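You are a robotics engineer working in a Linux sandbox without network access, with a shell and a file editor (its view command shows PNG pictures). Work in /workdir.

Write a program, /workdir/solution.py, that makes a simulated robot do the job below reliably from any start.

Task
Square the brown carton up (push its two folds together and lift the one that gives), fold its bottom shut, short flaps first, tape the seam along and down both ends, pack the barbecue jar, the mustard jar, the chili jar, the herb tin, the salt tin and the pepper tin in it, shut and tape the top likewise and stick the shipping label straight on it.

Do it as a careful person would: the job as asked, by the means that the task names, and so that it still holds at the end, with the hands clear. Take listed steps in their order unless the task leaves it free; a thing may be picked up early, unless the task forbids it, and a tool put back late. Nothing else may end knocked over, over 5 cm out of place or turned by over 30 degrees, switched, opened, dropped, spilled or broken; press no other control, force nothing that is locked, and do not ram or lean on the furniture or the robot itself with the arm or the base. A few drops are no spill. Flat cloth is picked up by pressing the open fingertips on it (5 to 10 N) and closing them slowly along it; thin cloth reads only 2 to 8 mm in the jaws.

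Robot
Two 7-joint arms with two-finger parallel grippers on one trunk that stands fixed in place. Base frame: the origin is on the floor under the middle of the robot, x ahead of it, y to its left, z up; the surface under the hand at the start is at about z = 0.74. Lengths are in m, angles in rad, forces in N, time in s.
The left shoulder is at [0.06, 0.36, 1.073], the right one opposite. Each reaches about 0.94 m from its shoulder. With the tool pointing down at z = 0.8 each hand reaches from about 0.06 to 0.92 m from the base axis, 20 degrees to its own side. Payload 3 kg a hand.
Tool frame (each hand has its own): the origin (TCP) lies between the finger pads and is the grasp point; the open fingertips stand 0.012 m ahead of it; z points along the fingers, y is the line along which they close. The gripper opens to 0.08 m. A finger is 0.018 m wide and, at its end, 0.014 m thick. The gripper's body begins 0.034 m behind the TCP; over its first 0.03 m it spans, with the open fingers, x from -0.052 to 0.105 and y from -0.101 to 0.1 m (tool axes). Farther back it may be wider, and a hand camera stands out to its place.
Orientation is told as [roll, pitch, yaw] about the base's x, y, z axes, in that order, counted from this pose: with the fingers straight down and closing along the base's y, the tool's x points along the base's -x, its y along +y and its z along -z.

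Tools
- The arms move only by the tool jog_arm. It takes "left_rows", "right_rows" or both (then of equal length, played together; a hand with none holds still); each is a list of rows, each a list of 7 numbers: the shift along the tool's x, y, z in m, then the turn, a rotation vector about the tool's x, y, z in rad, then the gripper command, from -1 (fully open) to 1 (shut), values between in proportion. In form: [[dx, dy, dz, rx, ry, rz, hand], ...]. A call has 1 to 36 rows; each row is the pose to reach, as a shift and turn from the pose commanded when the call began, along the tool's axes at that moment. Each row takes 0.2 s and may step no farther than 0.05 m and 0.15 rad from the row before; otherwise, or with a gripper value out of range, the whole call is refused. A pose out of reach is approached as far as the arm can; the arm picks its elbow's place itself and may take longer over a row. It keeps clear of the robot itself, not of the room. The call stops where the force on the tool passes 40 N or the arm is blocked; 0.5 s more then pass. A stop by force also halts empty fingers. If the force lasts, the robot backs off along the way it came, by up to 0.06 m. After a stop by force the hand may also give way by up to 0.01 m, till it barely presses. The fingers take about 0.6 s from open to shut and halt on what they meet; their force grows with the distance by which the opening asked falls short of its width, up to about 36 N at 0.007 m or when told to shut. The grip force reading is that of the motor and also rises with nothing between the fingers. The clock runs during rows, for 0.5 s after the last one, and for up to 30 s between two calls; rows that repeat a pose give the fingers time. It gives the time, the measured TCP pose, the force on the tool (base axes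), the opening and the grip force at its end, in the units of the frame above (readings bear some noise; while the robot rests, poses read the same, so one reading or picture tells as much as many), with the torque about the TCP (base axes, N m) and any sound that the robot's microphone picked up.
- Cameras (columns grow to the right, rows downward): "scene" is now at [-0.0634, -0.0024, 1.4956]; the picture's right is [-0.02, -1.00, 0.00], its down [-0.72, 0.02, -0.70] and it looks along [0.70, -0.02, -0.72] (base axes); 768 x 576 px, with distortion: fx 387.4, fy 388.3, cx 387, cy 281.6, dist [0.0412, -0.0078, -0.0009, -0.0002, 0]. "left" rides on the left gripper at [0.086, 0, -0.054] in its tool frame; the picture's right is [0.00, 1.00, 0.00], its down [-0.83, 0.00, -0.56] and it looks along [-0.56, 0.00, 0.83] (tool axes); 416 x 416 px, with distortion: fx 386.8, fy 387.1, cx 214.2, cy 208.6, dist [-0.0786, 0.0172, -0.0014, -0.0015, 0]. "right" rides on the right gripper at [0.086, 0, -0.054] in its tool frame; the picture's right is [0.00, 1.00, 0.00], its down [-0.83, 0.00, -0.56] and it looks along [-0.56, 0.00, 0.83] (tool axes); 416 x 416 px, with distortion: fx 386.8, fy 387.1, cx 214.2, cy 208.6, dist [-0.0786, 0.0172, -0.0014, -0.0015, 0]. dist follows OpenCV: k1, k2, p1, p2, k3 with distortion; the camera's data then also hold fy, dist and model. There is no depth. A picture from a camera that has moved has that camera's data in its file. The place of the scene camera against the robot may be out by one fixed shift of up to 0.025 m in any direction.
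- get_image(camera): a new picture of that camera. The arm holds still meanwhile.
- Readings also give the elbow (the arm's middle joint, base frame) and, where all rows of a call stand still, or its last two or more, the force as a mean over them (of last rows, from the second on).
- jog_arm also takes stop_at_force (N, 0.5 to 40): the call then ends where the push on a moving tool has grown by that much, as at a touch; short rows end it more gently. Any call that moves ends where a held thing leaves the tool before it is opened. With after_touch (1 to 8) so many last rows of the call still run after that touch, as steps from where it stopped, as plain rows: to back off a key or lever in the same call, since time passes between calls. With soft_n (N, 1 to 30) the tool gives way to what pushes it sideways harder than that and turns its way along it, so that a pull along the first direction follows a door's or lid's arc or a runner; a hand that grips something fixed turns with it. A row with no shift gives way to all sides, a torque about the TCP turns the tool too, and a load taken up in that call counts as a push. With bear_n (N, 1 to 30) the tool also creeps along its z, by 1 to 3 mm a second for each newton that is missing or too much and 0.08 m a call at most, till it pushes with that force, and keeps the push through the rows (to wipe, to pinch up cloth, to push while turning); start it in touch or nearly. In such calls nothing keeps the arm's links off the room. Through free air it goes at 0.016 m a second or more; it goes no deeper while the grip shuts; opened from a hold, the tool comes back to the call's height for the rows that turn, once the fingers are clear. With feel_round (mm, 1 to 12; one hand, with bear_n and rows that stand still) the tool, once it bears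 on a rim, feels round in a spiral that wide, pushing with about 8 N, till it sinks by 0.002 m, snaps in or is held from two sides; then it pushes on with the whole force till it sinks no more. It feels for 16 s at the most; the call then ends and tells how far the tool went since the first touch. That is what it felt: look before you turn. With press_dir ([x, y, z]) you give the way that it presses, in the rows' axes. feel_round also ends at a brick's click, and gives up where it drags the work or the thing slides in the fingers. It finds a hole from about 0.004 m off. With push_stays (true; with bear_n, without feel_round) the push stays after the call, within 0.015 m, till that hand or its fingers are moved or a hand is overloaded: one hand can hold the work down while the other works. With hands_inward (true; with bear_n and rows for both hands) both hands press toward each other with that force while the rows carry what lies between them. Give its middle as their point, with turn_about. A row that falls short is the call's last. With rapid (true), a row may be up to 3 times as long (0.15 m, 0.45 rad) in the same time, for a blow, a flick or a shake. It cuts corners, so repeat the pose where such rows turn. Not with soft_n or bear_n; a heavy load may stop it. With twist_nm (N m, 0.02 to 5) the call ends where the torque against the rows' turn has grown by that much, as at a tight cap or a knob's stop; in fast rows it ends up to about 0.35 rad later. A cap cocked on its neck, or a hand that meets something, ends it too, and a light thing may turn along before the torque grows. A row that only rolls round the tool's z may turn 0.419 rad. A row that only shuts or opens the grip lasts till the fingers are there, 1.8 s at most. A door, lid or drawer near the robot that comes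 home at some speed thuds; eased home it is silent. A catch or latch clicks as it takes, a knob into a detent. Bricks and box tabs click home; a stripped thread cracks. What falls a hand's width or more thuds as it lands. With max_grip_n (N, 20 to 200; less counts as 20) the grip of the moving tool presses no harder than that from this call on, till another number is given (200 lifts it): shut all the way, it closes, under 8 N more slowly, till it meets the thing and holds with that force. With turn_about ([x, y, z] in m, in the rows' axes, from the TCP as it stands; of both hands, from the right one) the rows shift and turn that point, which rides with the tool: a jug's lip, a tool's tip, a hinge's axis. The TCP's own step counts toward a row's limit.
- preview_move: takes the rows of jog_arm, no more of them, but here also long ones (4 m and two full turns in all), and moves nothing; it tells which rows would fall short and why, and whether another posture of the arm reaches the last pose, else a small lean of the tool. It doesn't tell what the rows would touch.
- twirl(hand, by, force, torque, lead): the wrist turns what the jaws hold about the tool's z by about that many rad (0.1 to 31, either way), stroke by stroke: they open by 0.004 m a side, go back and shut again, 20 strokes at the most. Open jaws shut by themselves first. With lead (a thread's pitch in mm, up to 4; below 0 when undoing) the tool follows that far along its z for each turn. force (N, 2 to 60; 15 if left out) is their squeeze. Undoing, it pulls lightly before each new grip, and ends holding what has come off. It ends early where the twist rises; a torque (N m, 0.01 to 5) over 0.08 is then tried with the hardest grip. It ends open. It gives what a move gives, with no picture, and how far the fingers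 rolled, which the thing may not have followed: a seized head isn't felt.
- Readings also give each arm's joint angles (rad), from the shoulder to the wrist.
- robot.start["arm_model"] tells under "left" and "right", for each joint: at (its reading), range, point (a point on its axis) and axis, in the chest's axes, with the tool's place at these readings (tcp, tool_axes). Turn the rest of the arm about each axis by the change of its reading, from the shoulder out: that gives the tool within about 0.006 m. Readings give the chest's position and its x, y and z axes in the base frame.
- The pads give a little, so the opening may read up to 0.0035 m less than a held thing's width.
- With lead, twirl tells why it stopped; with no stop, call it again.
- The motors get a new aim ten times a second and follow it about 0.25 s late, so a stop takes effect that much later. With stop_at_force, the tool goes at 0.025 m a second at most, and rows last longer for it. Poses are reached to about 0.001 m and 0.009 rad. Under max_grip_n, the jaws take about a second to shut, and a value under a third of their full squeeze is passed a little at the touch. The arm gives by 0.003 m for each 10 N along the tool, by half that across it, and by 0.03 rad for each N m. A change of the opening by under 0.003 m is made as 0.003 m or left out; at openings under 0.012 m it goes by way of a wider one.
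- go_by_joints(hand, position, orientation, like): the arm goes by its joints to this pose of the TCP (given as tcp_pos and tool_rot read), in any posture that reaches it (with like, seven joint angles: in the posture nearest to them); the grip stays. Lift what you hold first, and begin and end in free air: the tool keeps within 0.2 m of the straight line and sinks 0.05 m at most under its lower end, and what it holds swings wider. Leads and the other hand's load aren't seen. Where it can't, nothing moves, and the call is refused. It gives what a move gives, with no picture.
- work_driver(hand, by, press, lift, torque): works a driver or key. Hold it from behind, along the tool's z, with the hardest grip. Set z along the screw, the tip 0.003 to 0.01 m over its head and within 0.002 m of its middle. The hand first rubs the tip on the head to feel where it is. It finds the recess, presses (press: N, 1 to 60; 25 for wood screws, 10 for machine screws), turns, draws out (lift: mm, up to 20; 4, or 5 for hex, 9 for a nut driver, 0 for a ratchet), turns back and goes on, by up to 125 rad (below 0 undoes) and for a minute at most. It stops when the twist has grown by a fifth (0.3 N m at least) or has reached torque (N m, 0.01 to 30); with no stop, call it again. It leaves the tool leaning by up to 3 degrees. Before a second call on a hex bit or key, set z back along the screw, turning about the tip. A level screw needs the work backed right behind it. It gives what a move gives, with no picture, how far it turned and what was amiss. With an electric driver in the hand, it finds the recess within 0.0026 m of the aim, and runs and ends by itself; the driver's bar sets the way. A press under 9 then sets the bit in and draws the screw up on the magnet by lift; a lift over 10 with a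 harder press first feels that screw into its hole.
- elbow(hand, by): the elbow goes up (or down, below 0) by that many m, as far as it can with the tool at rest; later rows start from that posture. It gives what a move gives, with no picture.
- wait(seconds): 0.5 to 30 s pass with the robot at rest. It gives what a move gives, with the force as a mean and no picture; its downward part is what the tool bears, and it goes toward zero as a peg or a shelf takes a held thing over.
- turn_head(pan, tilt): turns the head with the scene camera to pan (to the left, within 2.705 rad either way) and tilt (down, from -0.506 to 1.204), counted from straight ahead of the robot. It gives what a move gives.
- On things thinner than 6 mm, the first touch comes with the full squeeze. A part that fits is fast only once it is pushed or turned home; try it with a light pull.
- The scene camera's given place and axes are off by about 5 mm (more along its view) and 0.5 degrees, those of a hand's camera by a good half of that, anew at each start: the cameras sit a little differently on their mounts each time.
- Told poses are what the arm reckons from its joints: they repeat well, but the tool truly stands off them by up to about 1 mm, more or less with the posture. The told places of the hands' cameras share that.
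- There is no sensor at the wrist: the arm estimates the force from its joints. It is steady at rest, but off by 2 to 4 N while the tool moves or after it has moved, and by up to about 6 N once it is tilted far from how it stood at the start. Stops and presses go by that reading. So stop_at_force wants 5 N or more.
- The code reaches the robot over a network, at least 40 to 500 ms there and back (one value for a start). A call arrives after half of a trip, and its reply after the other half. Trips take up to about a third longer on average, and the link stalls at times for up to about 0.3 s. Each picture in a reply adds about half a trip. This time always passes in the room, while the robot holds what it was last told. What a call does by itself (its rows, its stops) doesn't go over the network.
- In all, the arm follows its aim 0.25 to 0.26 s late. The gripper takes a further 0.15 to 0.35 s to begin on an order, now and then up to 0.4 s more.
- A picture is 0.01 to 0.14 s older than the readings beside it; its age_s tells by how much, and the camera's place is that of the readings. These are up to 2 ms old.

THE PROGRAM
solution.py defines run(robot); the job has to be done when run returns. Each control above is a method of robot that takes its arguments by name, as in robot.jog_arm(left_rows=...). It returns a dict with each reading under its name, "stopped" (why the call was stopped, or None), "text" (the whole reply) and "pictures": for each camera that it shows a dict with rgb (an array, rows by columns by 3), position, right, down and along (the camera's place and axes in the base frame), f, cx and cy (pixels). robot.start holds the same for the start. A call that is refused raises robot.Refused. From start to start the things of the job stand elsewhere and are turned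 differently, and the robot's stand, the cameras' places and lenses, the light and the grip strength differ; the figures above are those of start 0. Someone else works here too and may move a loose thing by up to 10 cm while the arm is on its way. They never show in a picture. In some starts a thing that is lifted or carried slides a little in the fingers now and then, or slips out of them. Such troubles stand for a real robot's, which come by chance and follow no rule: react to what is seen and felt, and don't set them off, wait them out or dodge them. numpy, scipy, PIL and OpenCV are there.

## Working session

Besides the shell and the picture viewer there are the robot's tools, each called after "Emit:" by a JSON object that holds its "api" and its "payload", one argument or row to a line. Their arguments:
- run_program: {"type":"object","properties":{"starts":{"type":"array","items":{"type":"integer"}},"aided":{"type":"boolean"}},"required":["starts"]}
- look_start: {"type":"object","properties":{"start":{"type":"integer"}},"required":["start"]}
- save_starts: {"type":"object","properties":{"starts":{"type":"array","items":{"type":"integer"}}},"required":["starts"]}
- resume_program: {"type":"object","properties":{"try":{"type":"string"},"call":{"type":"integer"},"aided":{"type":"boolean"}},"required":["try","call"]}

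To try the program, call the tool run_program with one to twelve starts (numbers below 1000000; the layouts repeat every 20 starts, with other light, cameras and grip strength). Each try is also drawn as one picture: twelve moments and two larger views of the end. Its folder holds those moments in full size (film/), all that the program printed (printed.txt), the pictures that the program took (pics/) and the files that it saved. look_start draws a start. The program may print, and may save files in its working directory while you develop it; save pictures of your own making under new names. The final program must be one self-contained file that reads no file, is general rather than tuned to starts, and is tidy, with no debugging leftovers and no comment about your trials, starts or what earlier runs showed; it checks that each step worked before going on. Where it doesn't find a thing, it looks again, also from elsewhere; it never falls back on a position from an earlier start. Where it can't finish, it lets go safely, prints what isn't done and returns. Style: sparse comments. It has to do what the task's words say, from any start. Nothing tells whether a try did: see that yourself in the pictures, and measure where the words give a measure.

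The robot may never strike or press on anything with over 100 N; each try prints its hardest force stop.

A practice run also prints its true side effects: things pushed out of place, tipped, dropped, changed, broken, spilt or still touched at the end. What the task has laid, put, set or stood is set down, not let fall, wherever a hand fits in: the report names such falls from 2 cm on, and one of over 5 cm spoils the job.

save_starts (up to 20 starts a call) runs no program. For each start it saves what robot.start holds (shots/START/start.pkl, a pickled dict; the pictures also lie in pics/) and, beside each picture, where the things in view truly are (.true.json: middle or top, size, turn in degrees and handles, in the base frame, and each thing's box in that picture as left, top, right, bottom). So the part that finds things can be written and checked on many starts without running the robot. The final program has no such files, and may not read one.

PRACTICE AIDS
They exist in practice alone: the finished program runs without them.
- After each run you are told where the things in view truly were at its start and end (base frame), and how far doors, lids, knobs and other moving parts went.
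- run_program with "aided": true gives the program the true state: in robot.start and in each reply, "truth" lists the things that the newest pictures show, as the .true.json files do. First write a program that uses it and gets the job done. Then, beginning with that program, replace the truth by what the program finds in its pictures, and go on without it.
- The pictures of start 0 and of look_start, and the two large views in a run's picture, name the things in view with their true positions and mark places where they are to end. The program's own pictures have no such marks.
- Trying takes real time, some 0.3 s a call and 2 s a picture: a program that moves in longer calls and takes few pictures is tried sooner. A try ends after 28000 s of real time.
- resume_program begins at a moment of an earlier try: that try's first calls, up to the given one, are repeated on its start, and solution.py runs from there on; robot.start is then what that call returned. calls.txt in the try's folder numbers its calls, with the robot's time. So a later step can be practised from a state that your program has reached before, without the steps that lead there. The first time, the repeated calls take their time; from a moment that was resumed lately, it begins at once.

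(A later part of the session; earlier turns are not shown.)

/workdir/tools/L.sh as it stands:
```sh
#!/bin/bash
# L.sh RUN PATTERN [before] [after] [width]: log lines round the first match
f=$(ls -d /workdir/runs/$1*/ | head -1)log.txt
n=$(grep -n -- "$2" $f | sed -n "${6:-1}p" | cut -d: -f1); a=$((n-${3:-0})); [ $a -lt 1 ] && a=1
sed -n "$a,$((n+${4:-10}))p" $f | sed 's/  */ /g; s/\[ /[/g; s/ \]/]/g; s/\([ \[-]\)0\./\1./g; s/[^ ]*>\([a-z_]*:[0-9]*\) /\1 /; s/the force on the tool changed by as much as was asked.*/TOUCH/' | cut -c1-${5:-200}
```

Emit:
{"api": "run_program", "payload": {
  "starts": [71,91,65,68,69,60,62,63,66,67,70,73],
  "aided": true
}}

```text
start 71: the program ran to its end; ended at 1014 s after 573 calls; force stops 0; side effects: none; picture: runs/085_start71/film.png
truly, at the start (base frame, m): barbecue jar middle [0.346, 0.262, 0.777], turned 147.0 degrees; brown carton inside top [0.375, -0.048, 0.828], turned -75.0 degrees; mustard jar middle [0.427, 0.173, 0.777], turned 6.0 degrees; chili jar middle [0.569, 0.246, 0.777], turned 2.0 degrees; herb tin middle [0.301, 0.145, 0.769], turned 83.0 degrees; salt tin middle [0.552, 0.141, 0.769], turned -26.0 degrees; pepper tin middle [0.481, 0.309, 0.769], turned 132.0 degrees; shipping label middle [0.437, -0.573, 0.815], turned -99.0 degrees; leaflet middle [0.781, -0.097, 0.873], turned -81.0 degrees; brown carton back top flap middle [0.551, -0.178, 0.752], turned to 0.0 degrees (shut 90.0, open 0.0); red tape gun middle [0.551, -0.433, 0.769], turned 0.0 degrees; brown carton back wall middle [0.461, -0.202, 0.752], turned to 178.0 degrees (shut 90.0, open 0.0); brown carton left top flap middle [0.496, 0.019, 0.749], turned to 0.0 degrees (shut 90.0, open 0.0); brown carton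 front top flap middle [0.509, -0.014, 0.742], turned to 0.0 degrees (shut 90.0, open 0.0); brown carton back bottom flap middle [0.37, -0.225, 0.752], turned to 0.0 degrees (shut 90.0, open 0.0); brown carton left wall middle [0.409, -0.003, 0.749], turned to 2.0 degrees (shut 90.0, open 0.0)
truly, at the end (base frame, m): brown carton middle [0.414, 0.077, 0.876], turned -145.0 degrees; barbecue jar middle [0.414, 0.379, 0.777], turned 148.0 degrees; brown carton inside top [0.463, 0.006, 0.921], turned -145.0 degrees; mustard jar middle [0.564, 0.358, 0.777], turned 3.0 degrees; chili jar middle [0.585, 0.26, 0.777], turned 4.0 degrees; herb tin middle [0.393, 0.48, 0.769], turned 84.0 degrees; salt tin middle [0.674, 0.199, 0.769], turned -26.0 degrees; pepper tin middle [0.481, 0.309, 0.769], turned 132.0 degrees; shipping label middle [0.437, -0.573, 0.815], turned -99.0 degrees; red tape gun middle [0.553, -0.433, 0.769], turned 0.0 degrees; label feeder middle [0.463, -0.577, 0.777], turned -99.0 degrees; brown carton back wall middle [0.512, -0.066, 0.876], turned to 90.4 degrees (shut 90.0, open 0.0); brown carton right top flap middle [0.363, -0.063, 0.787], turned to 0.0 degrees (shut 90.0, open 0.0); brown carton right wall middle [0.363, -0.064, 0.876], turned to 89.6 degrees (shut 90.0, open 0.0); leaflet middle [0.781, -0.097, 0.873], turned -81.0 degrees; brown carton back bottom flap middle [0.487, -0.031, 0.927], turned to 90.2 degrees (shut 90.0, open 0.0)
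truly, parts that move: brown carton back top flap turns from 90 (shut) to 0 (open) degrees: 0 at the start, 0 to 2.3 on the way, 0.9 at the end; brown carton back wall turns from 90 (shut) to 0 (open) degrees: 178 at the start, 47.1 to 178 on the way, 90.4 at the end; brown carton left top flap turns from 90 (shut) to 0 (open) degrees: 0 at the start, 0 to 0 on the way, -0 at the end; brown carton front top flap turns from 90 (shut) to 0 (open) degrees: 0 at the start, -2.8 to 0.4 on the way, -0 at the end; brown carton back bottom flap turns from 90 (shut) to 0 (open) degrees: 0 at the start, -110.9 to 90.3 on the way, 90.2 at the end; brown carton left wall turns from 90 (shut) to 0 (open) degrees: 2 at the start, 2 to 132.9 on the way, 89.6 at the end; brown carton left bottom flap turns from 90 (shut) to 0 (open) degrees: 0 at the start, -0.3 to 101.8 on the way, 90 at the end; brown carton front bottom flap turns from 90 (shut) to 0 (open) degrees: 0 at the start, -111.2 to 90.3 on the way, 90.3 at the end
tape the bottom: a move fell short (out of reach)
tape the bottom: a move fell short (out of reach)
tape the bottom: a move fell short (out of reach)
tape the bottom: a move fell short (out of reach)
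FAILED in tape the bottom Trouble('gave up')

start 91: the program ran to its end; ended at 1067 s after 567 calls; force stops 0; side effects: none; picture: runs/085_start91/film.png
truly, at the start (base frame, m): barbecue jar middle [0.346, 0.262, 0.777], turned 147.0 degrees; brown carton inside top [0.375, -0.048, 0.828], turned -75.0 degrees; mustard jar middle [0.427, 0.173, 0.777], turned 6.0 degrees; chili jar middle [0.569, 0.246, 0.777], turned 2.0 degrees; herb tin middle [0.301, 0.145, 0.769], turned 83.0 degrees; salt tin middle [0.552, 0.141, 0.769], turned -26.0 degrees; pepper tin middle [0.481, 0.309, 0.769], turned 132.0 degrees; shipping label middle [0.437, -0.573, 0.815], turned -99.0 degrees; brown carton back top flap middle [0.551, -0.178, 0.752], turned to 0.0 degrees (shut 90.0, open 0.0); brown carton back wall middle [0.461, -0.202, 0.752], turned to 178.0 degrees (shut 90.0, open 0.0); leaflet middle [0.781, -0.097, 0.873], turned -81.0 degrees; brown carton front top flap middle [0.509, -0.014, 0.742], turned to 0.0 degrees (shut 90.0, open 0.0); brown carton back bottom flap middle [0.37, -0.225, 0.752], turned to 0.0 degrees (shut 90.0, open 0.0); brown carton left top flap middle [0.496, 0.019, 0.749], turned to 0.0 degrees (shut 90.0, open 0.0); brown carton left wall middle [0.409, -0.003, 0.749], turned to 2.0 degrees (shut 90.0, open 0.0); brown carton front bottom flap middle [0.327, -0.061, 0.742], turned to 0.0 degrees (shut 90.0, open 0.0)
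truly, at the end (base frame, m): brown carton middle [0.411, 0.07, 0.876], turned -144.0 degrees; barbecue jar middle [0.419, 0.381, 0.777], turned 149.0 degrees; brown carton inside top [0.462, 0.0, 0.921], turned -144.0 degrees; mustard jar middle [0.58, 0.359, 0.777], turned 3.0 degrees; chili jar middle [0.58, 0.26, 0.777], turned 4.0 degrees; herb tin middle [0.389, 0.481, 0.769], turned 85.0 degrees; salt tin middle [0.669, 0.2, 0.769], turned -26.0 degrees; pepper tin middle [0.481, 0.309, 0.769], turned 132.0 degrees; shipping label middle [0.437, -0.573, 0.815], turned -99.0 degrees; red tape gun middle [0.552, -0.433, 0.769], turned 0.0 degrees; label feeder middle [0.463, -0.577, 0.777], turned -99.0 degrees; brown carton back wall middle [0.507, -0.074, 0.876], turned to 92.3 degrees (shut 90.0, open 0.0); brown carton right top flap middle [0.36, -0.073, 0.787], turned to 0.0 degrees (shut 90.0, open 0.0); brown carton right wall middle [0.36, -0.074, 0.876], turned to 87.7 degrees (shut 90.0, open 0.0); leaflet middle [0.781, -0.097, 0.873], turned -81.0 degrees; brown carton back bottom flap middle [0.482, -0.039, 0.927], turned to 90.2 degrees (shut 90.0, open 0.0)
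truly, parts that move: brown carton back top flap turns from 90 (shut) to 0 (open) degrees: 0 at the start, 0 to 3.1 on the way, 1.5 at the end; brown carton back wall turns from 90 (shut) to 0 (open) degrees: 178 at the start, 47 to 178 on the way, 92.3 at the end; brown carton front top flap turns from 90 (shut) to 0 (open) degrees: 0 at the start, -3.9 to 0.8 on the way, -0.6 at the end; brown carton back bottom flap turns from 90 (shut) to 0 (open) degrees: 0 at the start, -110.5 to 90.3 on the way, 90.2 at the end; brown carton left top flap turns from 90 (shut) to 0 (open) degrees: 0 at the start, 0 to 0 on the way, -0 at the end; brown carton left wall turns from 90 (shut) to 0 (open) degrees: 2 at the start, 2 to 133 on the way, 87.7 at the end; brown carton front bottom flap turns from 90 (shut) to 0 (open) degrees: 0 at the start, -111.2 to 90.3 on the way, 90.3 at the end; brown carton left bottom flap turns from 90 (shut) to 0 (open) degrees: 0 at the start, -0.3 to 100.4 on the way, 90 at the end
tape the bottom: a move fell short (out of reach)
tape the bottom: a move fell short (out of reach)
tape the bottom: a move fell short (out of reach)
tape the bottom: a move fell short (out of reach)
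FAILED in tape the bottom Trouble('gave up')

start 65: the program ran to its end; ended at 854 s after 460 calls; force stops 0; side effects: mo chili was dropped, not set down; chili jar was let fall 8 cm into its place; picture: runs/085_start65/film.png
truly, at the start (base frame, m): barbecue jar middle [0.557, 0.36, 0.777], turned 21.0 degrees; brown carton inside top [0.44, -0.015, 0.828], turned -90.0 degrees; mustard jar middle [0.566, 0.267, 0.777], turned -2.0 degrees; chili jar middle [0.673, 0.063, 0.777], turned 95.0 degrees; herb tin middle [0.639, 0.19, 0.769], turned -44.0 degrees; salt tin middle [0.486, 0.218, 0.769], turned -149.0 degrees; pepper tin middle [0.64, 0.307, 0.769], turned 97.0 degrees; shipping label middle [0.56, -0.56, 0.815], turned -90.0 degrees; brown carton back top flap middle [0.579, -0.185, 0.752], turned to 0.0 degrees (shut 90.0, open 0.0); brown carton front top flap middle [0.579, -0.015, 0.742], turned to 0.0 degrees (shut 90.0, open 0.0); brown carton left top flap middle [0.575, 0.02, 0.749], turned to 0.0 degrees (shut 90.0, open 0.0); brown carton back wall middle [0.485, -0.185, 0.752], turned to 178.0 degrees (shut 90.0, open 0.0); brown carton left wall middle [0.485, 0.02, 0.749], turned to 2.0 degrees (shut 90.0, open 0.0); leaflet middle [0.864, -0.1, 0.873], turned -90.0 degrees; brown carton back bottom flap middle [0.391, -0.185, 0.752], turned to 0.0 degrees (shut 90.0, open 0.0); brown carton front bottom flap middle [0.391, -0.015, 0.742], turned to 0.0 degrees (shut 90.0, open 0.0)
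truly, at the end (base frame, m): brown carton middle [0.471, 0.022, 0.792], turned 31.0 degrees; barbecue jar middle [0.43, -0.054, 0.784], turned 14.0 degrees; brown carton inside top [0.516, -0.052, 0.748], turned 31.0 degrees; mustard jar middle [0.563, 0.027, 0.784], turned -11.0 degrees; chili jar middle [0.809, 0.216, 0.766], turned 136.0 degrees; herb tin middle [0.682, 0.196, 0.769], turned -42.0 degrees; salt tin middle [0.462, 0.415, 0.769], turned -152.0 degrees; pepper tin middle [0.64, 0.307, 0.769], turned 97.0 degrees; shipping label middle [0.56, -0.56, 0.815], turned -90.0 degrees; brown carton back top flap middle [0.581, -0.158, 0.865], turned to -59.5 degrees (shut 90.0, open 0.0); brown carton right top flap middle [0.654, 0.032, 0.856], turned to -67.0 degrees (shut 90.0, open 0.0); brown carton back wall middle [0.562, -0.127, 0.792], turned to 90.1 degrees (shut 90.0, open 0.0); brown carton right wall middle [0.62, 0.011, 0.792], turned to 89.9 degrees (shut 90.0, open 0.0); red tape gun middle [0.487, -0.411, 0.769], turned 9.0 degrees; leaflet middle [0.864, -0.1, 0.873], turned -90.0 degrees; brown carton left top flap middle [0.378, -0.137, 0.856], turned to -66.9 degrees (shut 90.0, open 0.0)
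truly, parts that move: brown carton back top flap turns from 90 (shut) to 0 (open) degrees: 0 at the start, -109.5 to 0.9 on the way, -59.5 at the end; brown carton front top flap turns from 90 (shut) to 0 (open) degrees: 0 at the start, -112.8 to 1.4 on the way, -61.4 at the end; brown carton left top flap turns from 90 (shut) to 0 (open) degrees: 0 at the start, -121.3 to 0 on the way, -66.9 at the end; brown carton back wall turns from 90 (shut) to 0 (open) degrees: 178 at the start, 47.1 to 178 on the way, 90.1 at the end; brown carton left wall turns from 90 (shut) to 0 (open) degrees: 2 at the start, 2 to 132.9 on the way, 89.9 at the end; brown carton back bottom flap turns from 90 (shut) to 0 (open) degrees: 0 at the start, -110.9 to 90.3 on the way, 90 at the end; brown carton front bottom flap turns from 90 (shut) to 0 (open) degrees: 0 at the start, -112.1 to 90.3 on the way, 90.1 at the end; brown carton left bottom flap turns from 90 (shut) to 0 (open) degrees: 0 at the start, 0 to 101.5 on the way, 89.8 at the end
clear the work place: a move fell short (stopped in row 10 (left hand): the held thing left the tool; the commanded pose is now the measured one)
clear the work place: the chili jar has moved
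pack the chili jar: the chili jar has moved
pack the chili jar: the chili jar has moved
pack the chili jar: the chili jar has moved
pack the chili jar: the chili jar has moved
FAILED in pack the chili jar Trouble('gave up')

start 68: the program ran to its end; ended at 1319 s after 665 calls; force stops 0; side effects: none; picture: runs/085_start68/film.png
truly, at the start (base frame, m): brown carton middle [0.455, -0.023, 0.742], turned -79.0 degrees; barbecue jar middle [0.366, 0.253, 0.777], turned 128.0 degrees; brown carton inside top [0.412, -0.031, 0.828], turned -79.0 degrees; mustard jar middle [0.423, 0.34, 0.777], turned -105.0 degrees; chili jar middle [0.671, -0.009, 0.777], turned 131.0 degrees; herb tin middle [0.561, 0.23, 0.769], turned 112.0 degrees; salt tin middle [0.477, 0.199, 0.769], turned 140.0 degrees; pepper tin middle [0.637, 0.271, 0.769], turned 90.0 degrees; shipping label middle [0.498, -0.589, 0.815], turned -74.0 degrees; leaflet middle [0.863, -0.087, 0.873], turned -85.0 degrees; brown carton left top flap middle [0.537, 0.029, 0.749], turned to 0.0 degrees (shut 90.0, open 0.0); brown carton back top flap middle [0.58, -0.171, 0.752], turned to 0.0 degrees (shut 90.0, open 0.0); brown carton left wall middle [0.449, 0.012, 0.749], turned to 2.0 degrees (shut 90.0, open 0.0); brown carton front top flap middle [0.548, -0.005, 0.742], turned to 0.0 degrees (shut 90.0, open 0.0); brown carton back wall middle [0.488, -0.189, 0.752], turned to 178.0 degrees (shut 90.0, open 0.0); brown carton left bottom flap middle [0.36, -0.006, 0.749], turned to 0.0 degrees (shut 90.0, open 0.0)
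truly, at the end (base frame, m): brown carton middle [0.474, 0.021, 0.792], turned 32.0 degrees; shipping label middle [0.542, -0.087, 0.845], turned -58.0 degrees; label feeder middle [0.523, -0.582, 0.777], turned -74.0 degrees
truly, parts that move: brown carton left top flap turns from 90 (shut) to 0 (open) degrees: 0 at the start, -122.3 to 103.1 on the way, 89.9 at the end; brown carton back top flap turns from 90 (shut) to 0 (open) degrees: 0 at the start, -109.8 to 90.3 on the way, 90.2 at the end; brown carton left wall turns from 90 (shut) to 0 (open) degrees: 2 at the start, 2 to 133.4 on the way, 89.7 at the end; brown carton front top flap turns from 90 (shut) to 0 (open) degrees: 0 at the start, -111.9 to 90.3 on the way, 90.1 at the end; brown carton back wall turns from 90 (shut) to 0 (open) degrees: 178 at the start, 46.6 to 178 on the way, 90.3 at the end; brown carton left bottom flap turns from 90 (shut) to 0 (open) degrees: 0 at the start, -0.2 to 101.6 on the way, 89.7 at the end; brown carton back bottom flap turns from 90 (shut) to 0 (open) degrees: 0 at the start, -110 to 90.3 on the way, 90 at the end; brown carton front bottom flap turns from 90 (shut) to 0 (open) degrees: 0 at the start, -111.4 to 90.3 on the way, 90 at the end
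END take the hands away

start 69: the program ran to its end; ended at 1073 s after 665 calls; force stops 0; side effects: none; picture: runs/085_start69/film.png
truly, at the start (base frame, m): brown carton middle [0.46, -0.076, 0.742], turned -102.0 degrees; barbecue jar middle [0.346, 0.117, 0.777], turned -92.0 degrees; brown carton inside top [0.416, -0.066, 0.828], turned -102.0 degrees; mustard jar middle [0.543, 0.105, 0.777], turned -172.0 degrees; chili jar middle [0.432, 0.271, 0.777], turned -162.0 degrees; herb tin middle [0.453, 0.141, 0.769], turned 4.0 degrees; salt tin middle [0.535, 0.269, 0.769], turned 177.0 degrees; pepper tin middle [0.612, 0.3, 0.769], turned 110.0 degrees; shipping label middle [0.446, -0.664, 0.815], turned -80.0 degrees; brown carton back top flap middle [0.515, -0.262, 0.752], turned to 0.0 degrees (shut 90.0, open 0.0); brown carton back wall middle [0.424, -0.242, 0.752], turned to 178.0 degrees (shut 90.0, open 0.0); brown carton front top flap middle [0.551, -0.096, 0.742], turned to 0.0 degrees (shut 90.0, open 0.0); brown carton left top flap middle [0.555, -0.061, 0.749], turned to 0.0 degrees (shut 90.0, open 0.0); brown carton left wall middle [0.467, -0.042, 0.749], turned to 2.0 degrees (shut 90.0, open 0.0); brown carton back bottom flap middle [0.332, -0.222, 0.752], turned to 0.0 degrees (shut 90.0, open 0.0); brown carton front bottom flap middle [0.368, -0.056, 0.742], turned to 0.0 degrees (shut 90.0, open 0.0)
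truly, at the end (base frame, m): brown carton middle [0.464, 0.025, 0.792], turned 33.0 degrees; shipping label middle [0.536, -0.078, 0.845], turned -55.0 degrees; label feeder middle [0.472, -0.659, 0.777], turned -80.0 degrees
truly, parts that move: brown carton back top flap turns from 90 (shut) to 0 (open) degrees: 0 at the start, -110.4 to 90.3 on the way, 90.2 at the end; brown carton back wall turns from 90 (shut) to 0 (open) degrees: 178 at the start, 47.5 to 178 on the way, 90.2 at the end; brown carton front top flap turns from 90 (shut) to 0 (open) degrees: 0 at the start, -112.2 to 90.3 on the way, 90.2 at the end; brown carton left top flap turns from 90 (shut) to 0 (open) degrees: 0 at the start, -122.2 to 101 on the way, 89.9 at the end; brown carton left wall turns from 90 (shut) to 0 (open) degrees: 2 at the start, 2 to 132.5 on the way, 89.8 at the end; brown carton back bottom flap turns from 90 (shut) to 0 (open) degrees: 0 at the start, -109.3 to 90.3 on the way, 90 at the end; brown carton front bottom flap turns from 90 (shut) to 0 (open) degrees: 0 at the start, -110.6 to 90.3 on the way, 90 at the end; brown carton left bottom flap turns from 90 (shut) to 0 (open) degrees: 0 at the start, -0.2 to 100.9 on the way, 89.7 at the end
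END take the hands away

start 60: the program ran to its end; ended at 630 s after 390 calls; force stops 0; side effects: none; picture: runs/085_start60/film.png
truly, at the start (base frame, m): brown carton middle [0.512, 0.084, 0.742], turned -61.0 degrees; barbecue jar middle [0.465, 0.264, 0.777], turned 22.0 degrees; brown carton inside top [0.473, 0.062, 0.828], turned -61.0 degrees; mustard jar middle [0.435, 0.365, 0.777], turned 168.0 degrees; chili jar middle [0.551, 0.35, 0.777], turned -133.0 degrees; herb tin middle [0.716, 0.383, 0.769], turned 56.0 degrees; salt tin middle [0.562, 0.464, 0.769], turned 70.0 degrees; pepper tin middle [0.732, 0.114, 0.769], turned 121.0 degrees; shipping label middle [0.65, -0.486, 0.815], turned -91.0 degrees; brown carton back wall middle [0.594, -0.065, 0.752], turned to 178.0 degrees (shut 90.0, open 0.0); brown carton back bottom flap middle [0.511, -0.11, 0.752], turned to 0.0 degrees (shut 90.0, open 0.0); brown carton back top flap middle [0.676, -0.021, 0.752], turned to 0.0 degrees (shut 90.0, open 0.0); brown carton left top flap middle [0.575, 0.158, 0.749], turned to 0.0 degrees (shut 90.0, open 0.0); red tape gun middle [0.575, -0.31, 0.769], turned 0.0 degrees; brown carton left wall middle [0.496, 0.115, 0.749], turned to 2.0 degrees (shut 90.0, open 0.0); brown carton front top flap middle [0.595, 0.129, 0.742], turned to 0.0 degrees (shut 90.0, open 0.0)
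truly, at the end (base frame, m): brown carton middle [0.471, 0.09, 0.876], turned -147.0 degrees; barbecue jar middle [0.451, 0.461, 0.777], turned 19.0 degrees; brown carton inside top [0.518, 0.017, 0.921], turned -147.0 degrees; mustard jar middle [0.435, 0.365, 0.777], turned 168.0 degrees; chili jar middle [0.594, 0.351, 0.777], turned -133.0 degrees; herb tin middle [0.716, 0.383, 0.769], turned 56.0 degrees; salt tin middle [0.562, 0.464, 0.769], turned 70.0 degrees; pepper tin middle [0.694, 0.283, 0.769], turned 124.0 degrees; shipping label middle [0.65, -0.486, 0.815], turned -91.0 degrees; brown carton back bottom flap middle [0.539, -0.021, 0.927], turned to 90.2 degrees (shut 90.0, open 0.0); brown carton front bottom flap middle [0.494, 0.054, 0.927], turned to 90.3 degrees (shut 90.0, open 0.0); brown carton right bottom flap middle [0.451, -0.026, 0.923], turned to 90.0 degrees (shut 90.0, open 0.0); brown carton left bottom flap middle [0.583, 0.059, 0.923], turned to 90.0 degrees (shut 90.0, open 0.0)
truly, parts that move: brown carton back wall turns from 90 (shut) to 0 (open) degrees: 178 at the start, 47.8 to 178 on the way, 91 at the end; brown carton back bottom flap turns from 90 (shut) to 0 (open) degrees: 0 at the start, -109.3 to 90.3 on the way, 90.2 at the end; brown carton back top flap turns from 90 (shut) to 0 (open) degrees: 0 at the start, 0 to 0.7 on the way, 0.7 at the end; brown carton left top flap turns from 90 (shut) to 0 (open) degrees: 0 at the start, 0 to 0 on the way, -0 at the end; brown carton left wall turns from 90 (shut) to 0 (open) degrees: 2 at the start, 2 to 132.2 on the way, 89 at the end; brown carton front top flap turns from 90 (shut) to 0 (open) degrees: 0 at the start, 0 to 1.5 on the way, 1.5 at the end; brown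 carton left bottom flap turns from 90 (shut) to 0 (open) degrees: 0 at the start, 0 to 101.8 on the way, 90 at the end; brown carton front bottom flap turns from 90 (shut) to 0 (open) degrees: 0 at the start, -111.6 to 90.3 on the way, 90.3 at the end
tape the bottom: can't find the carton
tape the bottom: can't find the carton
tape the bottom: can't find the carton
tape the bottom: can't find the carton
FAILED in tape the bottom Trouble('gave up')

start 62: the program ran to its end; ended at 1184 s after 726 calls; force stops 0; side effects: none; picture: runs/085_start62/film.png
truly, at the start (base frame, m): brown carton middle [0.535, 0.135, 0.742], turned -90.0 degrees; barbecue jar middle [0.67, 0.317, 0.777], turned 88.0 degrees; brown carton inside top [0.49, 0.135, 0.828], turned -90.0 degrees; mustard jar middle [0.725, 0.414, 0.777], turned -127.0 degrees; chili jar middle [0.518, 0.335, 0.777], turned -136.0 degrees; herb tin middle [0.463, 0.454, 0.769], turned 24.0 degrees; salt tin middle [0.589, 0.512, 0.769], turned 24.0 degrees; pepper tin middle [0.72, 0.122, 0.769], turned 31.0 degrees; shipping label middle [0.61, -0.41, 0.815], turned -90.0 degrees; brown carton back bottom flap middle [0.441, -0.035, 0.752], turned to 0.0 degrees (shut 90.0, open 0.0); brown carton back wall middle [0.535, -0.035, 0.752], turned to 178.0 degrees (shut 90.0, open 0.0); brown carton front bottom flap middle [0.441, 0.135, 0.742], turned to 0.0 degrees (shut 90.0, open 0.0); brown carton back top flap middle [0.629, -0.035, 0.752], turned to 0.0 degrees (shut 90.0, open 0.0); brown carton left bottom flap middle [0.445, 0.17, 0.749], turned to 0.0 degrees (shut 90.0, open 0.0); red tape gun middle [0.534, -0.261, 0.769], turned 10.0 degrees; brown carton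 left wall middle [0.535, 0.17, 0.749], turned to 2.0 degrees (shut 90.0, open 0.0)
truly, at the end (base frame, m): brown carton middle [0.471, 0.096, 0.792], turned 31.0 degrees; salt tin middle [0.6, 0.032, 0.776], turned 19.0 degrees; pepper tin middle [0.529, -0.008, 0.772], turned 91.0 degrees; shipping label middle [0.61, -0.41, 0.815], turned -90.0 degrees
truly, parts that move: brown carton back bottom flap turns from 90 (shut) to 0 (open) degrees: 0 at the start, -109.8 to 90.3 on the way, 90 at the end; brown carton back wall turns from 90 (shut) to 0 (open) degrees: 178 at the start, 47.2 to 178 on the way, 90.1 at the end; brown carton front bottom flap turns from 90 (shut) to 0 (open) degrees: 0 at the start, -110.7 to 90.3 on the way, 90 at the end; brown carton back top flap turns from 90 (shut) to 0 (open) degrees: 0 at the start, -110.9 to 90.3 on the way, 44.1 at the end; brown carton left bottom flap turns from 90 (shut) to 0 (open) degrees: 0 at the start, 0 to 100.7 on the way, 89.7 at the end; brown carton left wall turns from 90 (shut) to 0 (open) degrees: 2 at the start, 2 to 132.8 on the way, 89.9 at the end; brown carton left top flap turns from 90 (shut) to 0 (open) degrees: 0 at the start, -122 to 101.5 on the way, 86.8 at the end; brown carton front top flap turns from 90 (shut) to 0 (open) degrees: 0 at the start, -112.9 to 90.3 on the way, 43.3 at the end
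tape the top: a move fell short (stopped in row 5 (right hand): the held thing left the tool; the commanded pose is now the measured one)
tape the top: can't find the tape gun
tape the top: can't find the tape gun
tape the top: can't find the tape gun
FAILED in tape the top Trouble('gave up')

start 63: the program ran to its end; ended at 1191 s after 678 calls; force stops 0; side effects: none; picture: runs/085_start63/film.png
truly, at the start (base frame, m): brown carton middle [0.585, 0.135, 0.742], turned -90.0 degrees; barbecue jar middle [0.417, 0.307, 0.777], turned 112.0 degrees; brown carton inside top [0.54, 0.135, 0.828], turned -90.0 degrees; mustard jar middle [0.588, 0.349, 0.777], turned -132.0 degrees; chili jar middle [0.678, 0.365, 0.777], turned 127.0 degrees; herb tin middle [0.502, 0.483, 0.769], turned -10.0 degrees; salt tin middle [0.583, 0.492, 0.769], turned 85.0 degrees; pepper tin middle [0.663, 0.483, 0.769], turned -163.0 degrees; shipping label middle [0.66, -0.41, 0.815], turned -90.0 degrees; brown carton back bottom flap middle [0.491, -0.035, 0.752], turned to 0.0 degrees (shut 90.0, open 0.0); brown carton right bottom flap middle [0.495, -0.07, 0.745], turned to -0.0 degrees (shut 90.0, open 0.0); brown carton back wall middle [0.585, -0.035, 0.752], turned to 178.0 degrees (shut 90.0, open 0.0); brown carton front bottom flap middle [0.491, 0.135, 0.742], turned to 0.0 degrees (shut 90.0, open 0.0); brown carton left bottom flap middle [0.495, 0.17, 0.749], turned to 0.0 degrees (shut 90.0, open 0.0); brown carton back top flap middle [0.679, -0.035, 0.752], turned to 0.0 degrees (shut 90.0, open 0.0); brown carton left wall middle [0.585, 0.17, 0.749], turned to 2.0 degrees (shut 90.0, open 0.0)
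truly, at the end (base frame, m): brown carton middle [0.503, 0.098, 0.792], turned 26.0 degrees; shipping label middle [0.566, -0.01, 0.845], turned -63.0 degrees
truly, parts that move: brown carton back bottom flap turns from 90 (shut) to 0 (open) degrees: 0 at the start, -110.4 to 90.3 on the way, 90 at the end; brown carton right bottom flap turns from 90 (shut) to 0 (open) degrees: -0 at the start, -0 to 100.6 on the way, 89.7 at the end; brown carton back wall turns from 90 (shut) to 0 (open) degrees: 178 at the start, 48 to 178 on the way, 92.1 at the end; brown carton front bottom flap turns from 90 (shut) to 0 (open) degrees: 0 at the start, -110.6 to 90.3 on the way, 90 at the end; brown carton left bottom flap turns from 90 (shut) to 0 (open) degrees: 0 at the start, 0 to 100.3 on the way, 89.7 at the end; brown carton back top flap turns from 90 (shut) to 0 (open) degrees: 0 at the start, -109.4 to 90.3 on the way, 90.2 at the end; brown carton left wall turns from 90 (shut) to 0 (open) degrees: 2 at the start, 2 to 132 on the way, 87.9 at the end; brown carton left top flap turns from 90 (shut) to 0 (open) degrees: 0 at the start, -122.4 to 101.1 on the way, 89.9 at the end
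tape the bottom: a move fell short (stopped in row 4 (right hand): the held thing left the tool; the commanded pose is now the measured one)
pack the pepper tin: the pepper tin has moved
stick the label on: a move fell short (out of reach)
END take the hands away

start 66: the program ran to its end; ended at 1261 s after 767 calls; force stops 1, the hardest at 40 N; side effects: none; picture: runs/085_start66/film.png
truly, at the start (base frame, m): barbecue jar middle [0.646, 0.296, 0.777], turned -136.0 degrees; brown carton inside top [0.633, 0.006, 0.828], turned -98.0 degrees; mustard jar middle [0.597, 0.207, 0.777], turned -12.0 degrees; chili jar middle [0.825, 0.218, 0.777], turned 161.0 degrees; herb tin middle [0.637, 0.394, 0.769], turned -154.0 degrees; salt tin middle [0.496, 0.24, 0.769], turned -9.0 degrees; pepper tin middle [0.733, 0.369, 0.769], turned -159.0 degrees; shipping label middle [0.583, -0.546, 0.815], turned -60.0 degrees; brown carton back bottom flap middle [0.559, -0.154, 0.752], turned to 0.0 degrees (shut 90.0, open 0.0); brown carton front bottom flap middle [0.584, 0.014, 0.742], turned to 0.0 degrees (shut 90.0, open 0.0); brown carton right bottom flap middle [0.558, -0.19, 0.745], turned to -0.0 degrees (shut 90.0, open 0.0); brown carton left bottom flap middle [0.593, 0.048, 0.749], turned to 0.0 degrees (shut 90.0, open 0.0); brown carton back wall middle [0.652, -0.168, 0.752], turned to 178.0 degrees (shut 90.0, open 0.0)
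truly, at the end (base frame, m): brown carton middle [0.539, 0.052, 0.792], turned 24.0 degrees; shipping label middle [0.596, -0.065, 0.845], turned -66.0 degrees
truly, parts that move: brown carton back bottom flap turns from 90 (shut) to 0 (open) degrees: 0 at the start, -110 to 90.3 on the way, 90 at the end; brown carton front bottom flap turns from 90 (shut) to 0 (open) degrees: 0 at the start, -111.3 to 90.3 on the way, 90 at the end; brown carton right bottom flap turns from 90 (shut) to 0 (open) degrees: -0 at the start, -0.2 to 99.5 on the way, 89.7 at the end; brown carton left bottom flap turns from 90 (shut) to 0 (open) degrees: 0 at the start, -0.1 to 101.1 on the way, 89.7 at the end; brown carton back wall turns from 90 (shut) to 0 (open) degrees: 178 at the start, 47.4 to 178 on the way, 92.2 at the end; brown carton left wall turns from 90 (shut) to 0 (open) degrees: 2 at the start, 2 to 132.6 on the way, 87.8 at the end; brown carton back top flap turns from 90 (shut) to 0 (open) degrees: 0 at the start, -110.1 to 90.3 on the way, 90.2 at the end; brown carton left top flap turns from 90 (shut) to 0 (open) degrees: 0 at the start, -123.1 to 103 on the way, 89.9 at the end
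tape the top: a move fell short (stopped in row 16 (left hand): the force on the tool passed its limit at 40 N (the readings are from after the stop);
tape the top: a move fell short (stopped in row 7 (right hand): the held thing left the tool; the commanded pose is now the measured one)
END take the hands away

start 67: the program ran to its end; ended at 1083 s after 627 calls; force stops 0; side effects: mo label is still touched; picture: runs/085_start67/film.png
truly, at the start (base frame, m): brown carton middle [0.635, 0.035, 0.742], turned -90.0 degrees; barbecue jar middle [0.475, 0.208, 0.777], turned 119.0 degrees; brown carton inside top [0.59, 0.035, 0.828], turned -90.0 degrees; mustard jar middle [0.526, 0.408, 0.777], turned 84.0 degrees; chili jar middle [0.788, 0.212, 0.777], turned 157.0 degrees; herb tin middle [0.491, 0.33, 0.769], turned 177.0 degrees; salt tin middle [0.621, 0.337, 0.769], turned -174.0 degrees; pepper tin middle [0.824, 0.04, 0.769], turned -138.0 degrees; shipping label middle [0.71, -0.51, 0.815], turned -90.0 degrees; brown carton back bottom flap middle [0.541, -0.135, 0.752], turned to 0.0 degrees (shut 90.0, open 0.0); brown carton back wall middle [0.635, -0.135, 0.752], turned to 178.0 degrees (shut 90.0, open 0.0); brown carton right bottom flap middle [0.545, -0.17, 0.745], turned to -0.0 degrees (shut 90.0, open 0.0); brown carton back top flap middle [0.729, -0.135, 0.752], turned to 0.0 degrees (shut 90.0, open 0.0); red tape gun middle [0.634, -0.361, 0.769], turned 10.0 degrees; brown carton front bottom flap middle [0.541, 0.035, 0.742], turned to 0.0 degrees (shut 90.0, open 0.0); brown carton left bottom flap middle [0.545, 0.07, 0.749], turned to 0.0 degrees (shut 90.0, open 0.0)
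truly, at the end (base frame, m): brown carton middle [0.538, 0.052, 0.792], turned 25.0 degrees; shipping label middle [0.596, -0.51, 1.158], turned -90.0 degrees; brown carton front top flap middle [0.557, 0.013, 0.843], turned to 90.3 degrees (shut 90.0, open 0.0); brown carton left top flap middle [0.504, -0.059, 0.839], turned to 90.0 degrees (shut 90.0, open 0.0); brown carton right top flap middle [0.647, 0.007, 0.839], turned to 90.0 degrees (shut 90.0, open 0.0); brown carton back top flap middle [0.594, -0.066, 0.843], turned to 90.2 degrees (shut 90.0, open 0.0); brown carton right wall middle [0.686, 0.025, 0.792], turned to 89.6 degrees (shut 90.0, open 0.0); brown carton left wall middle [0.465, -0.078, 0.792], turned to 89.6 degrees (shut 90.0, open 0.0)
truly, parts that move: brown carton back bottom flap turns from 90 (shut) to 0 (open) degrees: 0 at the start, -110.3 to 90.3 on the way, 90 at the end; brown carton back wall turns from 90 (shut) to 0 (open) degrees: 178 at the start, 47.7 to 178 on the way, 90.4 at the end; brown carton right bottom flap turns from 90 (shut) to 0 (open) degrees: -0 at the start, -0 to 100.8 on the way, 89.7 at the end; brown carton back top flap turns from 90 (shut) to 0 (open) degrees: 0 at the start, -109.9 to 90.3 on the way, 90.2 at the end; brown carton front bottom flap turns from 90 (shut) to 0 (open) degrees: 0 at the start, -111 to 90.3 on the way, 90 at the end; brown carton left bottom flap turns from 90 (shut) to 0 (open) degrees: 0 at the start, -0.1 to 100 on the way, 89.7 at the end; brown carton left wall turns from 90 (shut) to 0 (open) degrees: 2 at the start, 2 to 132.3 on the way, 89.6 at the end; brown carton left top flap turns from 90 (shut) to 0 (open) degrees: 0 at the start, -122.3 to 103.3 on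 the way, 90 at the end
pack the chili jar: the chili jar has moved
stick the label on: it found no way there; nothing moved
stick the label on: it found no way there; nothing moved
stick the label on: it found no way there; nothing moved
stick the label on: it found no way there; nothing moved
FAILED in stick the label on Trouble('gave up')

start 70: the program ran to its end; ended at 1014 s after 619 calls; force stops 0; side effects: none; picture: runs/085_start70/film.png
truly, at the start (base frame, m): brown carton middle [0.585, 0.085, 0.742], turned -90.0 degrees; barbecue jar middle [0.595, 0.448, 0.777], turned 152.0 degrees; brown carton inside top [0.54, 0.085, 0.828], turned -90.0 degrees; mustard jar middle [0.58, 0.275, 0.777], turned -69.0 degrees; chili jar middle [0.697, 0.26, 0.777], turned -79.0 degrees; herb tin middle [0.433, 0.273, 0.769], turned 62.0 degrees; salt tin middle [0.523, 0.354, 0.769], turned -112.0 degrees; pepper tin middle [0.748, 0.397, 0.769], turned 5.0 degrees; shipping label middle [0.66, -0.46, 0.815], turned -90.0 degrees; brown carton back bottom flap middle [0.491, -0.085, 0.752], turned to 0.0 degrees (shut 90.0, open 0.0); brown carton right bottom flap middle [0.495, -0.12, 0.745], turned to -0.0 degrees (shut 90.0, open 0.0); brown carton back wall middle [0.585, -0.085, 0.752], turned to 178.0 degrees (shut 90.0, open 0.0); brown carton front bottom flap middle [0.491, 0.085, 0.742], turned to 0.0 degrees (shut 90.0, open 0.0); brown carton back top flap middle [0.679, -0.085, 0.752], turned to 0.0 degrees (shut 90.0, open 0.0); brown carton left bottom flap middle [0.495, 0.12, 0.749], turned to 0.0 degrees (shut 90.0, open 0.0); brown carton left wall middle [0.585, 0.12, 0.749], turned to 2.0 degrees (shut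 90.0, open 0.0)
truly, at the end (base frame, m): brown carton middle [0.504, 0.076, 0.792], turned 26.0 degrees; shipping label middle [0.564, -0.038, 0.845], turned -63.0 degrees
truly, parts that move: brown carton back bottom flap turns from 90 (shut) to 0 (open) degrees: 0 at the start, -109.6 to 90.3 on the way, 90 at the end; brown carton right bottom flap turns from 90 (shut) to 0 (open) degrees: -0 at the start, -0 to 100.9 on the way, 89.7 at the end; brown carton back wall turns from 90 (shut) to 0 (open) degrees: 178 at the start, 47.1 to 178 on the way, 90.1 at the end; brown carton front bottom flap turns from 90 (shut) to 0 (open) degrees: 0 at the start, -111 to 90.3 on the way, 90 at the end; brown carton back top flap turns from 90 (shut) to 0 (open) degrees: 0 at the start, -110.3 to 90.3 on the way, 90.2 at the end; brown carton left bottom flap turns from 90 (shut) to 0 (open) degrees: 0 at the start, 0 to 100 on the way, 89.7 at the end; brown carton left wall turns from 90 (shut) to 0 (open) degrees: 2 at the start, 2 to 132.9 on the way, 89.9 at the end; brown carton left top flap turns from 90 (shut) to 0 (open) degrees: 0 at the start, -122.6 to 102 on the way, 89.9 at the end
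END take the hands away

start 73: the program ran to its end; ended at 1085 s after 633 calls; force stops 0; side effects: none; picture: runs/085_start73/film.png
truly, at the start (base frame, m): brown carton middle [0.535, 0.035, 0.742], turned -90.0 degrees; barbecue jar middle [0.431, 0.277, 0.777], turned -120.0 degrees; brown carton inside top [0.49, 0.035, 0.828], turned -90.0 degrees; mustard jar middle [0.53, 0.225, 0.777], turned -69.0 degrees; chili jar middle [0.545, 0.374, 0.777], turned -21.0 degrees; herb tin middle [0.649, 0.406, 0.769], turned 134.0 degrees; salt tin middle [0.711, 0.189, 0.769], turned -16.0 degrees; pepper tin middle [0.705, 0.038, 0.769], turned -180.0 degrees; shipping label middle [0.61, -0.51, 0.815], turned -90.0 degrees; brown carton back bottom flap middle [0.441, -0.135, 0.752], turned to 0.0 degrees (shut 90.0, open 0.0); brown carton front bottom flap middle [0.441, 0.035, 0.742], turned to 0.0 degrees (shut 90.0, open 0.0); brown carton left bottom flap middle [0.445, 0.07, 0.749], turned to 0.0 degrees (shut 90.0, open 0.0); brown carton back wall middle [0.535, -0.135, 0.752], turned to 178.0 degrees (shut 90.0, open 0.0); brown carton left wall middle [0.535, 0.07, 0.749], turned to 2.0 degrees (shut 90.0, open 0.0); brown carton back top flap middle [0.629, -0.135, 0.752], turned to 0.0 degrees (shut 90.0, open 0.0); brown carton front top flap middle [0.629, 0.035, 0.742], turned to 0.0 degrees (shut 90.0, open 0.0)
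truly, at the end (base frame, m): brown carton middle [0.469, 0.02, 0.792], turned 31.0 degrees; shipping label middle [0.537, -0.089, 0.845], turned -58.0 degrees
truly, parts that move: brown carton back bottom flap turns from 90 (shut) to 0 (open) degrees: 0 at the start, -109.3 to 90.3 on the way, 90 at the end; brown carton front bottom flap turns from 90 (shut) to 0 (open) degrees: 0 at the start, -111.9 to 90.3 on the way, 90 at the end; brown carton left bottom flap turns from 90 (shut) to 0 (open) degrees: 0 at the start, 0 to 101.1 on the way, 89.7 at the end; brown carton back wall turns from 90 (shut) to 0 (open) degrees: 178 at the start, 48 to 178 on the way, 92.3 at the end; brown carton left wall turns from 90 (shut) to 0 (open) degrees: 2 at the start, 2 to 132 on the way, 87.7 at the end; brown carton back top flap turns from 90 (shut) to 0 (open) degrees: 0 at the start, -110 to 90.3 on the way, 90.1 at the end; brown carton front top flap turns from 90 (shut) to 0 (open) degrees: 0 at the start, -112 to 90.3 on the way, 90.1 at the end; brown carton right bottom flap turns from 90 (shut) to 0 (open) degrees: -0 at the start, -0 to 100 on the way, 89.7 at the end
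END take the hands away
```

```bash
cd /workdir && for r in 71 91; do tools/L.sh 085_start$r '!!' 3 0 260 1; done; echo ---67; tools/L.sh 085_start67 '!! stick' 6 0 200 1; echo ---63; tools/L.sh 085_start63 '!! stick' 4 0 260 1; echo ---66;  tools/L.sh 085_start66 '!! tape' 6 0 220 1; echo ---60; tools/L.sh 085_start60 'see box  NONE' 3 8 150 1
```

```text
 272 513.2 tape:1633 | r [.332 -.086 1.085] F[2 1 3] w0.0220 q[.3 -.4 -.1 2.7 1.3 1.5 -.1] >> heard: rip, rip
 273 515.5 tape:1633 | r [.279 -.12 1.08] F[2 4 1] w0.0220 q[.3 -.6 -.1 2.9 1.3 1.6 -.1] >> heard: rip, rip
 274 517.7 tape:1634 | r [.236 -.149 1.054] F[1 2 -6] w0.0220 q[-.6 -.8 .7 3. 1.4 2.1 -.4] >> right hand out of reach, approached as far as the arm can: row 6 (row 6: joint 4 at its end (1 is at the shoulder); short by .007 m and .017 rad)
!! tape the bottom: a move fell short (out of reach)
 273 545.1 tape:1633 | r [.283 -.131 1.078] F[0 2 -2] w0.0221 q[.3 -.5 -.1 2.9 1.2 1.6 -.1] >> heard: rip, rip
 274 546.0 tape:1633 | r [.283 -.131 1.077] F[-2 4 2] w0.0221 q[.3 -.5 -.1 2.9 1.2 1.6 -.1]
 275 548.7 tape:1634 | r [.23 -.17 1.028] F[0 2 -6] w0.0221 q[-.5 -.6 .5 3. 1.2 1.9 -.6] >> right hand out of reach, approached as far as the arm can: row 9 (row 9: the arm would meet the robot's body; short by .009 m and .035 rad)
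!! tape the bottom: a move fell short (out of reach)
---67
 597 1054.3 take_label:1649 | r [.662 -.509 .826] F[0 -3 -1] w0.0398 q[-.5 .6 .3 2. 2.7 .2 -1.4]
 598 1056.7 take_label:1650 | r [.665 -.508 .836] F[6 1 18] w0.0005 q[-.5 .6 .3 2. 2.7 .3 -1.4]
 599 1062.0 take_label:1651 | r [.641 -.508 1.026] F[-2 -1 -2] w0.0002 q[-1.3 .3 1.3 2.1 2. -.2 -.7]
 601 1063.7 stand_beside:1048 | l [.463 .22 1.045] F[2 0 1] w0.0799 q[.3 -.4 . 2.6 .2 .8 -1.]
 602 1064.6 stand_beside:1048 | l [.463 .221 1.046] F[1 0 -1] w0.0799 q[.3 -.4 . 2.6 .2 .8 -1.]
 see box [.574 -.026 24.783] S0.83 .83 err 0 mm -.2 deg [90. 91. 90. 90.] | 
!! stick the label on: it found no way there; nothing moved
---63
 645 1126.6 lay_label:1677 | r [.509 -.039 .891] F[-1 0 -2] w0.0123 q[1.1 .3 -.4 2.5 .2 -.3 1.7]
 646 1130.0 lay_label:1678 | r [.526 -.143 .99] F[-1 0 -2] w0.0123 q[-.6 .2 1.3 2.2 2.3 -.4 -.7]
 647 1131.5 lay_label:1679 | r [.525 -.294 .991] F[0 1 -1] w0.0123 q[-1.4 .4 1.8 2.3 2.3 -.4 -1.1]
 648 1134.0 lay_label:1679 | r [.43 -.378 1.049] F[0 0 -1] w0.0123 q[-2.2 .6 2.2 2.4 2.9 -.6 -2.8] >> right hand out of reach, approached as far as the arm can: row 8 (row 8: joint 5, 6 at its end (1 is at the shoulder); short by .017 m and .105 rad)
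!! stick the label on: a move fell short (out of reach)
---66
 523 873.8 tape:1631 | r [.698 .021 1.037] F[-2 0 7] w0.0219 q[.3 .8 -. 1.2 1.3 1.6 1.] >> heard: rip
 524 874.6 tape:1631 | r [.698 .021 1.037] F[-2 0 5] w0.0219 q[.3 .8 -. 1.2 1.3 1.6 1.]
 525 875.4 tape:1631 | r [.698 .021 1.037] F[-2 0 3] w0.0219 q[.3 .8 -. 1.2 1.3 1.6 1.]
 526 876.6 tape:1631 | r [.667 .009 1.037] F[-1 2 5] w0.0219 q[.3 .7 -. 1.5 1.3 1.5 .8] >> heard: rip
 527 877.5 tape:1631 | r [.667 .008 1.037] F[-1 1 4] w0.0219 q[.3 .7 -. 1.5 1.3 1.5 .8]
 528 881.6 hold_box:1606 | l [.549 .037 .861] F[3 0 1] w0.0750 q[-.4 .6 .8 2.4 -.4 -.1 -.5] >> stopped in row 16 (left hand): the force on the tool passed its limit at 40 N (the readings are from after the stop); the com
!! tape the top: a move fell short (stopped in row 16 (left hand): the force on the tool passed its limit at 40 N (the readings are from after the stop); the commanded pose is now the measured one)
---60
 252 492.9 stand_over:1042 | r [.542 -.328 1.046] F[0 0 -1] w0.0598 q[. -.3 .1 2.5 . .6 .1]
 253 496.9 stand_over:1043 | l [.428 .166 1.138] F[-1 0 -1] w0.0800 q[.6 -.4 -.1 2.3 -. 1.2 -.5] | r [.602 -.135 1.146] F[0 -2 -1] w0.0798 q[.3 .1 .1 
 254 497.8 stand_over:1043 | l [.427 .155 1.145] F[0 1 0] w0.0800 q[.6 -.4 -. 2.3 -. 1.2 -.5] | r [.601 -.125 1.145] F[0 -2 -2] w0.0798 q[.3 .1 .1 1.8
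 see box NONE L0.95 S0.50 .49 
 257 500.6 seek:994 | l [.428 .155 1.265] F[0 0 -2] w0.0800 q[.6 -.4 -. 2. -. 1.6 -.5] | r [.602 -.125 1.265] F[-1 -1 -1] w0.0798 q[.3 .1 .1 1.4 -. 1.
 see box [.515 .018 31.838] L0.98 S0.59 .62 err 3 mm -1.2 deg [72. 90. 90. 90.] | 
 260 503.1 stand_over:1043 | l [.428 .165 1.265] F[0 2 0] w0.0800 q[.5 -.4 -. 2. -. 1.6 -.5] | r [.601 -.135 1.265] F[0 1 0] w0.0798 q[.3 .1 .1 1.4 -.
 261 504.5 stand_over:1043 | l [.428 .167 1.146] F[-1 2 0] w0.0800 q[.5 -.5 -. 2.3 -. 1.3 -.5] | r [.602 -.132 1.146] F[0 -1 0] w0.0798 q[.3 .1 .1 1.8
 262 505.4 stand_over:1043 | l [.428 .158 1.144] F[-1 0 0] w0.0800 q[.5 -.4 -. 2.3 -. 1.3 -.5] | r [.602 -.122 1.145] F[1 -2 0] w0.0798 q[.3 .1 .1 1.8
 see box NONE L0.92 S0.54 .54 
 265 508.4 seek:994 | l [.428 .159 1.265] F[-2 1 0] w0.0800 q[.5 -.4 -. 2. -. 1.6 -.5] | r [.602 -.122 1.265] F[1 0 -2] w0.0798 q[.3 .1 .1 1.4 -. 1.6 
 see box [.515 .019 32.605] L0.97 S0.62 .61 err 3 mm -.4 deg [73. 90. 90. 90.] | 
```

```bash
cd /workdir && for r in 62 63 66 65; do echo --$r; tools/L.sh 085_start$r 'left the tool' 3 0 170 1; grep "see dropped" runs/085_start$r/log.txt | head -4 | cut -c1-170; done
```

```text
--62
 552 925.9 take_gun:1462 | r [.505 -.285 .975] F[-2 3 -3] w0.0219 q[-.2 -.2 .3 2.7 .2 .4 -.1]
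 553 926.8 tape:1631 | r [.504 -.317 .975] F[-2 1 -3] w0.0219 q[-.2 -.3 .3 2.7 .2 .4 -.2]
 554 930.4 tape:1631 | r [.661 -.318 1.052] F[1 2 -2] w0.0219 q[-.4 .7 .2 1.3 .8 2. .8]
 555 931.8 tape:1631 | r [.66 -.157 1.052] F[1 0 2] w0.0000 q[-.2 .7 .3 1.4 .9 1.8 .9] >> stopped in row 5 (right hand): the held thing left the tool; the commanded pose 
   see dropped_gun  NONE L0.69 S0.56 0.33   None | {'centre': [0.659, -0.167, 0.789], 'yaw': -128.0, 'tilt': 90, 'call': 572}
   see dropped_gun  NONE L0.76 S0.72 0.46   None | {'centre': [0.659, -0.167, 0.789], 'yaw': -128.0, 'tilt': 90, 'call': 572}
   see dropped_gun  NONE L0.64 S0.71 0.49   None | {'centre': [0.659, -0.167, 0.789], 'yaw': -128.0, 'tilt': 90, 'call': 572}
   see dropped_gun  NONE L0.68 S0.56 0.33   None | {'centre': [0.659, -0.167, 0.789], 'yaw': -128.0, 'tilt': 90, 'call': 583}
--63
 204 395.2 grip_gun:1435 | r [.554 -.283 .814] F[0 0 -1] w0.0600 q[.1 .3 . 2.5 -.1 -. .1]
 205 397.7 grip_gun:1436 | r [.553 -.284 .77] F[-1 1 0] w0.0600 q[.1 .5 . 2.5 -.1 -.1 .1]
 206 399.4 grip_gun:1437 | r [.554 -.284 .769] F[-1 1 1] w0.0220 q[.1 .5 . 2.5 -.1 -.1 .1]
 207 400.9 take_gun:1462 | r [.554 -.284 .873] F[-1 -1 -2] w0.0000 q[. .2 .1 2.6 -.1 .1 .] >> stopped in row 4 (right hand): the held thing left the tool; the commanded p
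   see dropped_gun  [ 0.556 -0.298 15.489] L0.95 S0.52 0.37 err 1 mm 0.5 deg  0 | {'centre': [0.583, -0.272, 0.769], 'yaw': 15.0, 'tilt': 0, 'call': 222}
--66
 594 978.7 grip_gun:1435 | r [.618 -.336 .815] F[2 -1 0] w0.0600 q[. .4 . 2.3 -.1 .1 .1]
 595 981.1 grip_gun:1436 | r [.618 -.335 .77] F[2 0 1] w0.0600 q[. .6 -. 2.3 -.1 . .1]
 596 982.9 grip_gun:1437 | r [.618 -.336 .77] F[4 0 1] w0.0219 q[. .6 -. 2.3 -.1 . .1]
 597 985.0 take_gun:1462 | r [.619 -.335 .976] F[2 0 1] w0.0000 q[. .1 . 2.3 -. .5 .1] >> heard: thud >> stopped in row 7 (right hand): the held thing left the tool; the 
   see dropped_gun  [ 0.637 -0.423 28.824] L0.95 S0.56 0.49 err 7 mm -0.2 deg BAD 0 | {'centre': [0.663, -0.397, 0.769], 'yaw': 29.0, 'tilt': 0, 'call': 612}
   see dropped_gun  [ 0.639 -0.424 28.396] L0.99 S0.53 0.51 err 5 mm -0.6 deg BAD 0 | {'centre': [0.663, -0.397, 0.769], 'yaw': 29.0, 'tilt': 0, 'call': 615}
--65
 see item chili jar [.673 .062 .] L1.00 .77 err 0 mm .0 deg 
 73 120.7 pick:1175 | l [.672 .062 .809] F[-2 0 2] w0.0762 q[.2 .8 .3 1.7 -.3 .8 -.2]
 74 122.8 pick:1176 | l [.672 .062 .81] F[-2 0 2] w0.0502 q[.2 .8 .3 1.7 -.3 .8 -.2]
 75 125.7 set_aside:1202 | l [.779 .193 .899] F[-1 -1 0] w0.0000 q[. .8 .3 1.3 -.2 1. -.4] >> stopped in row 10 (left hand): the held thing left the tool; the commanded p
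```

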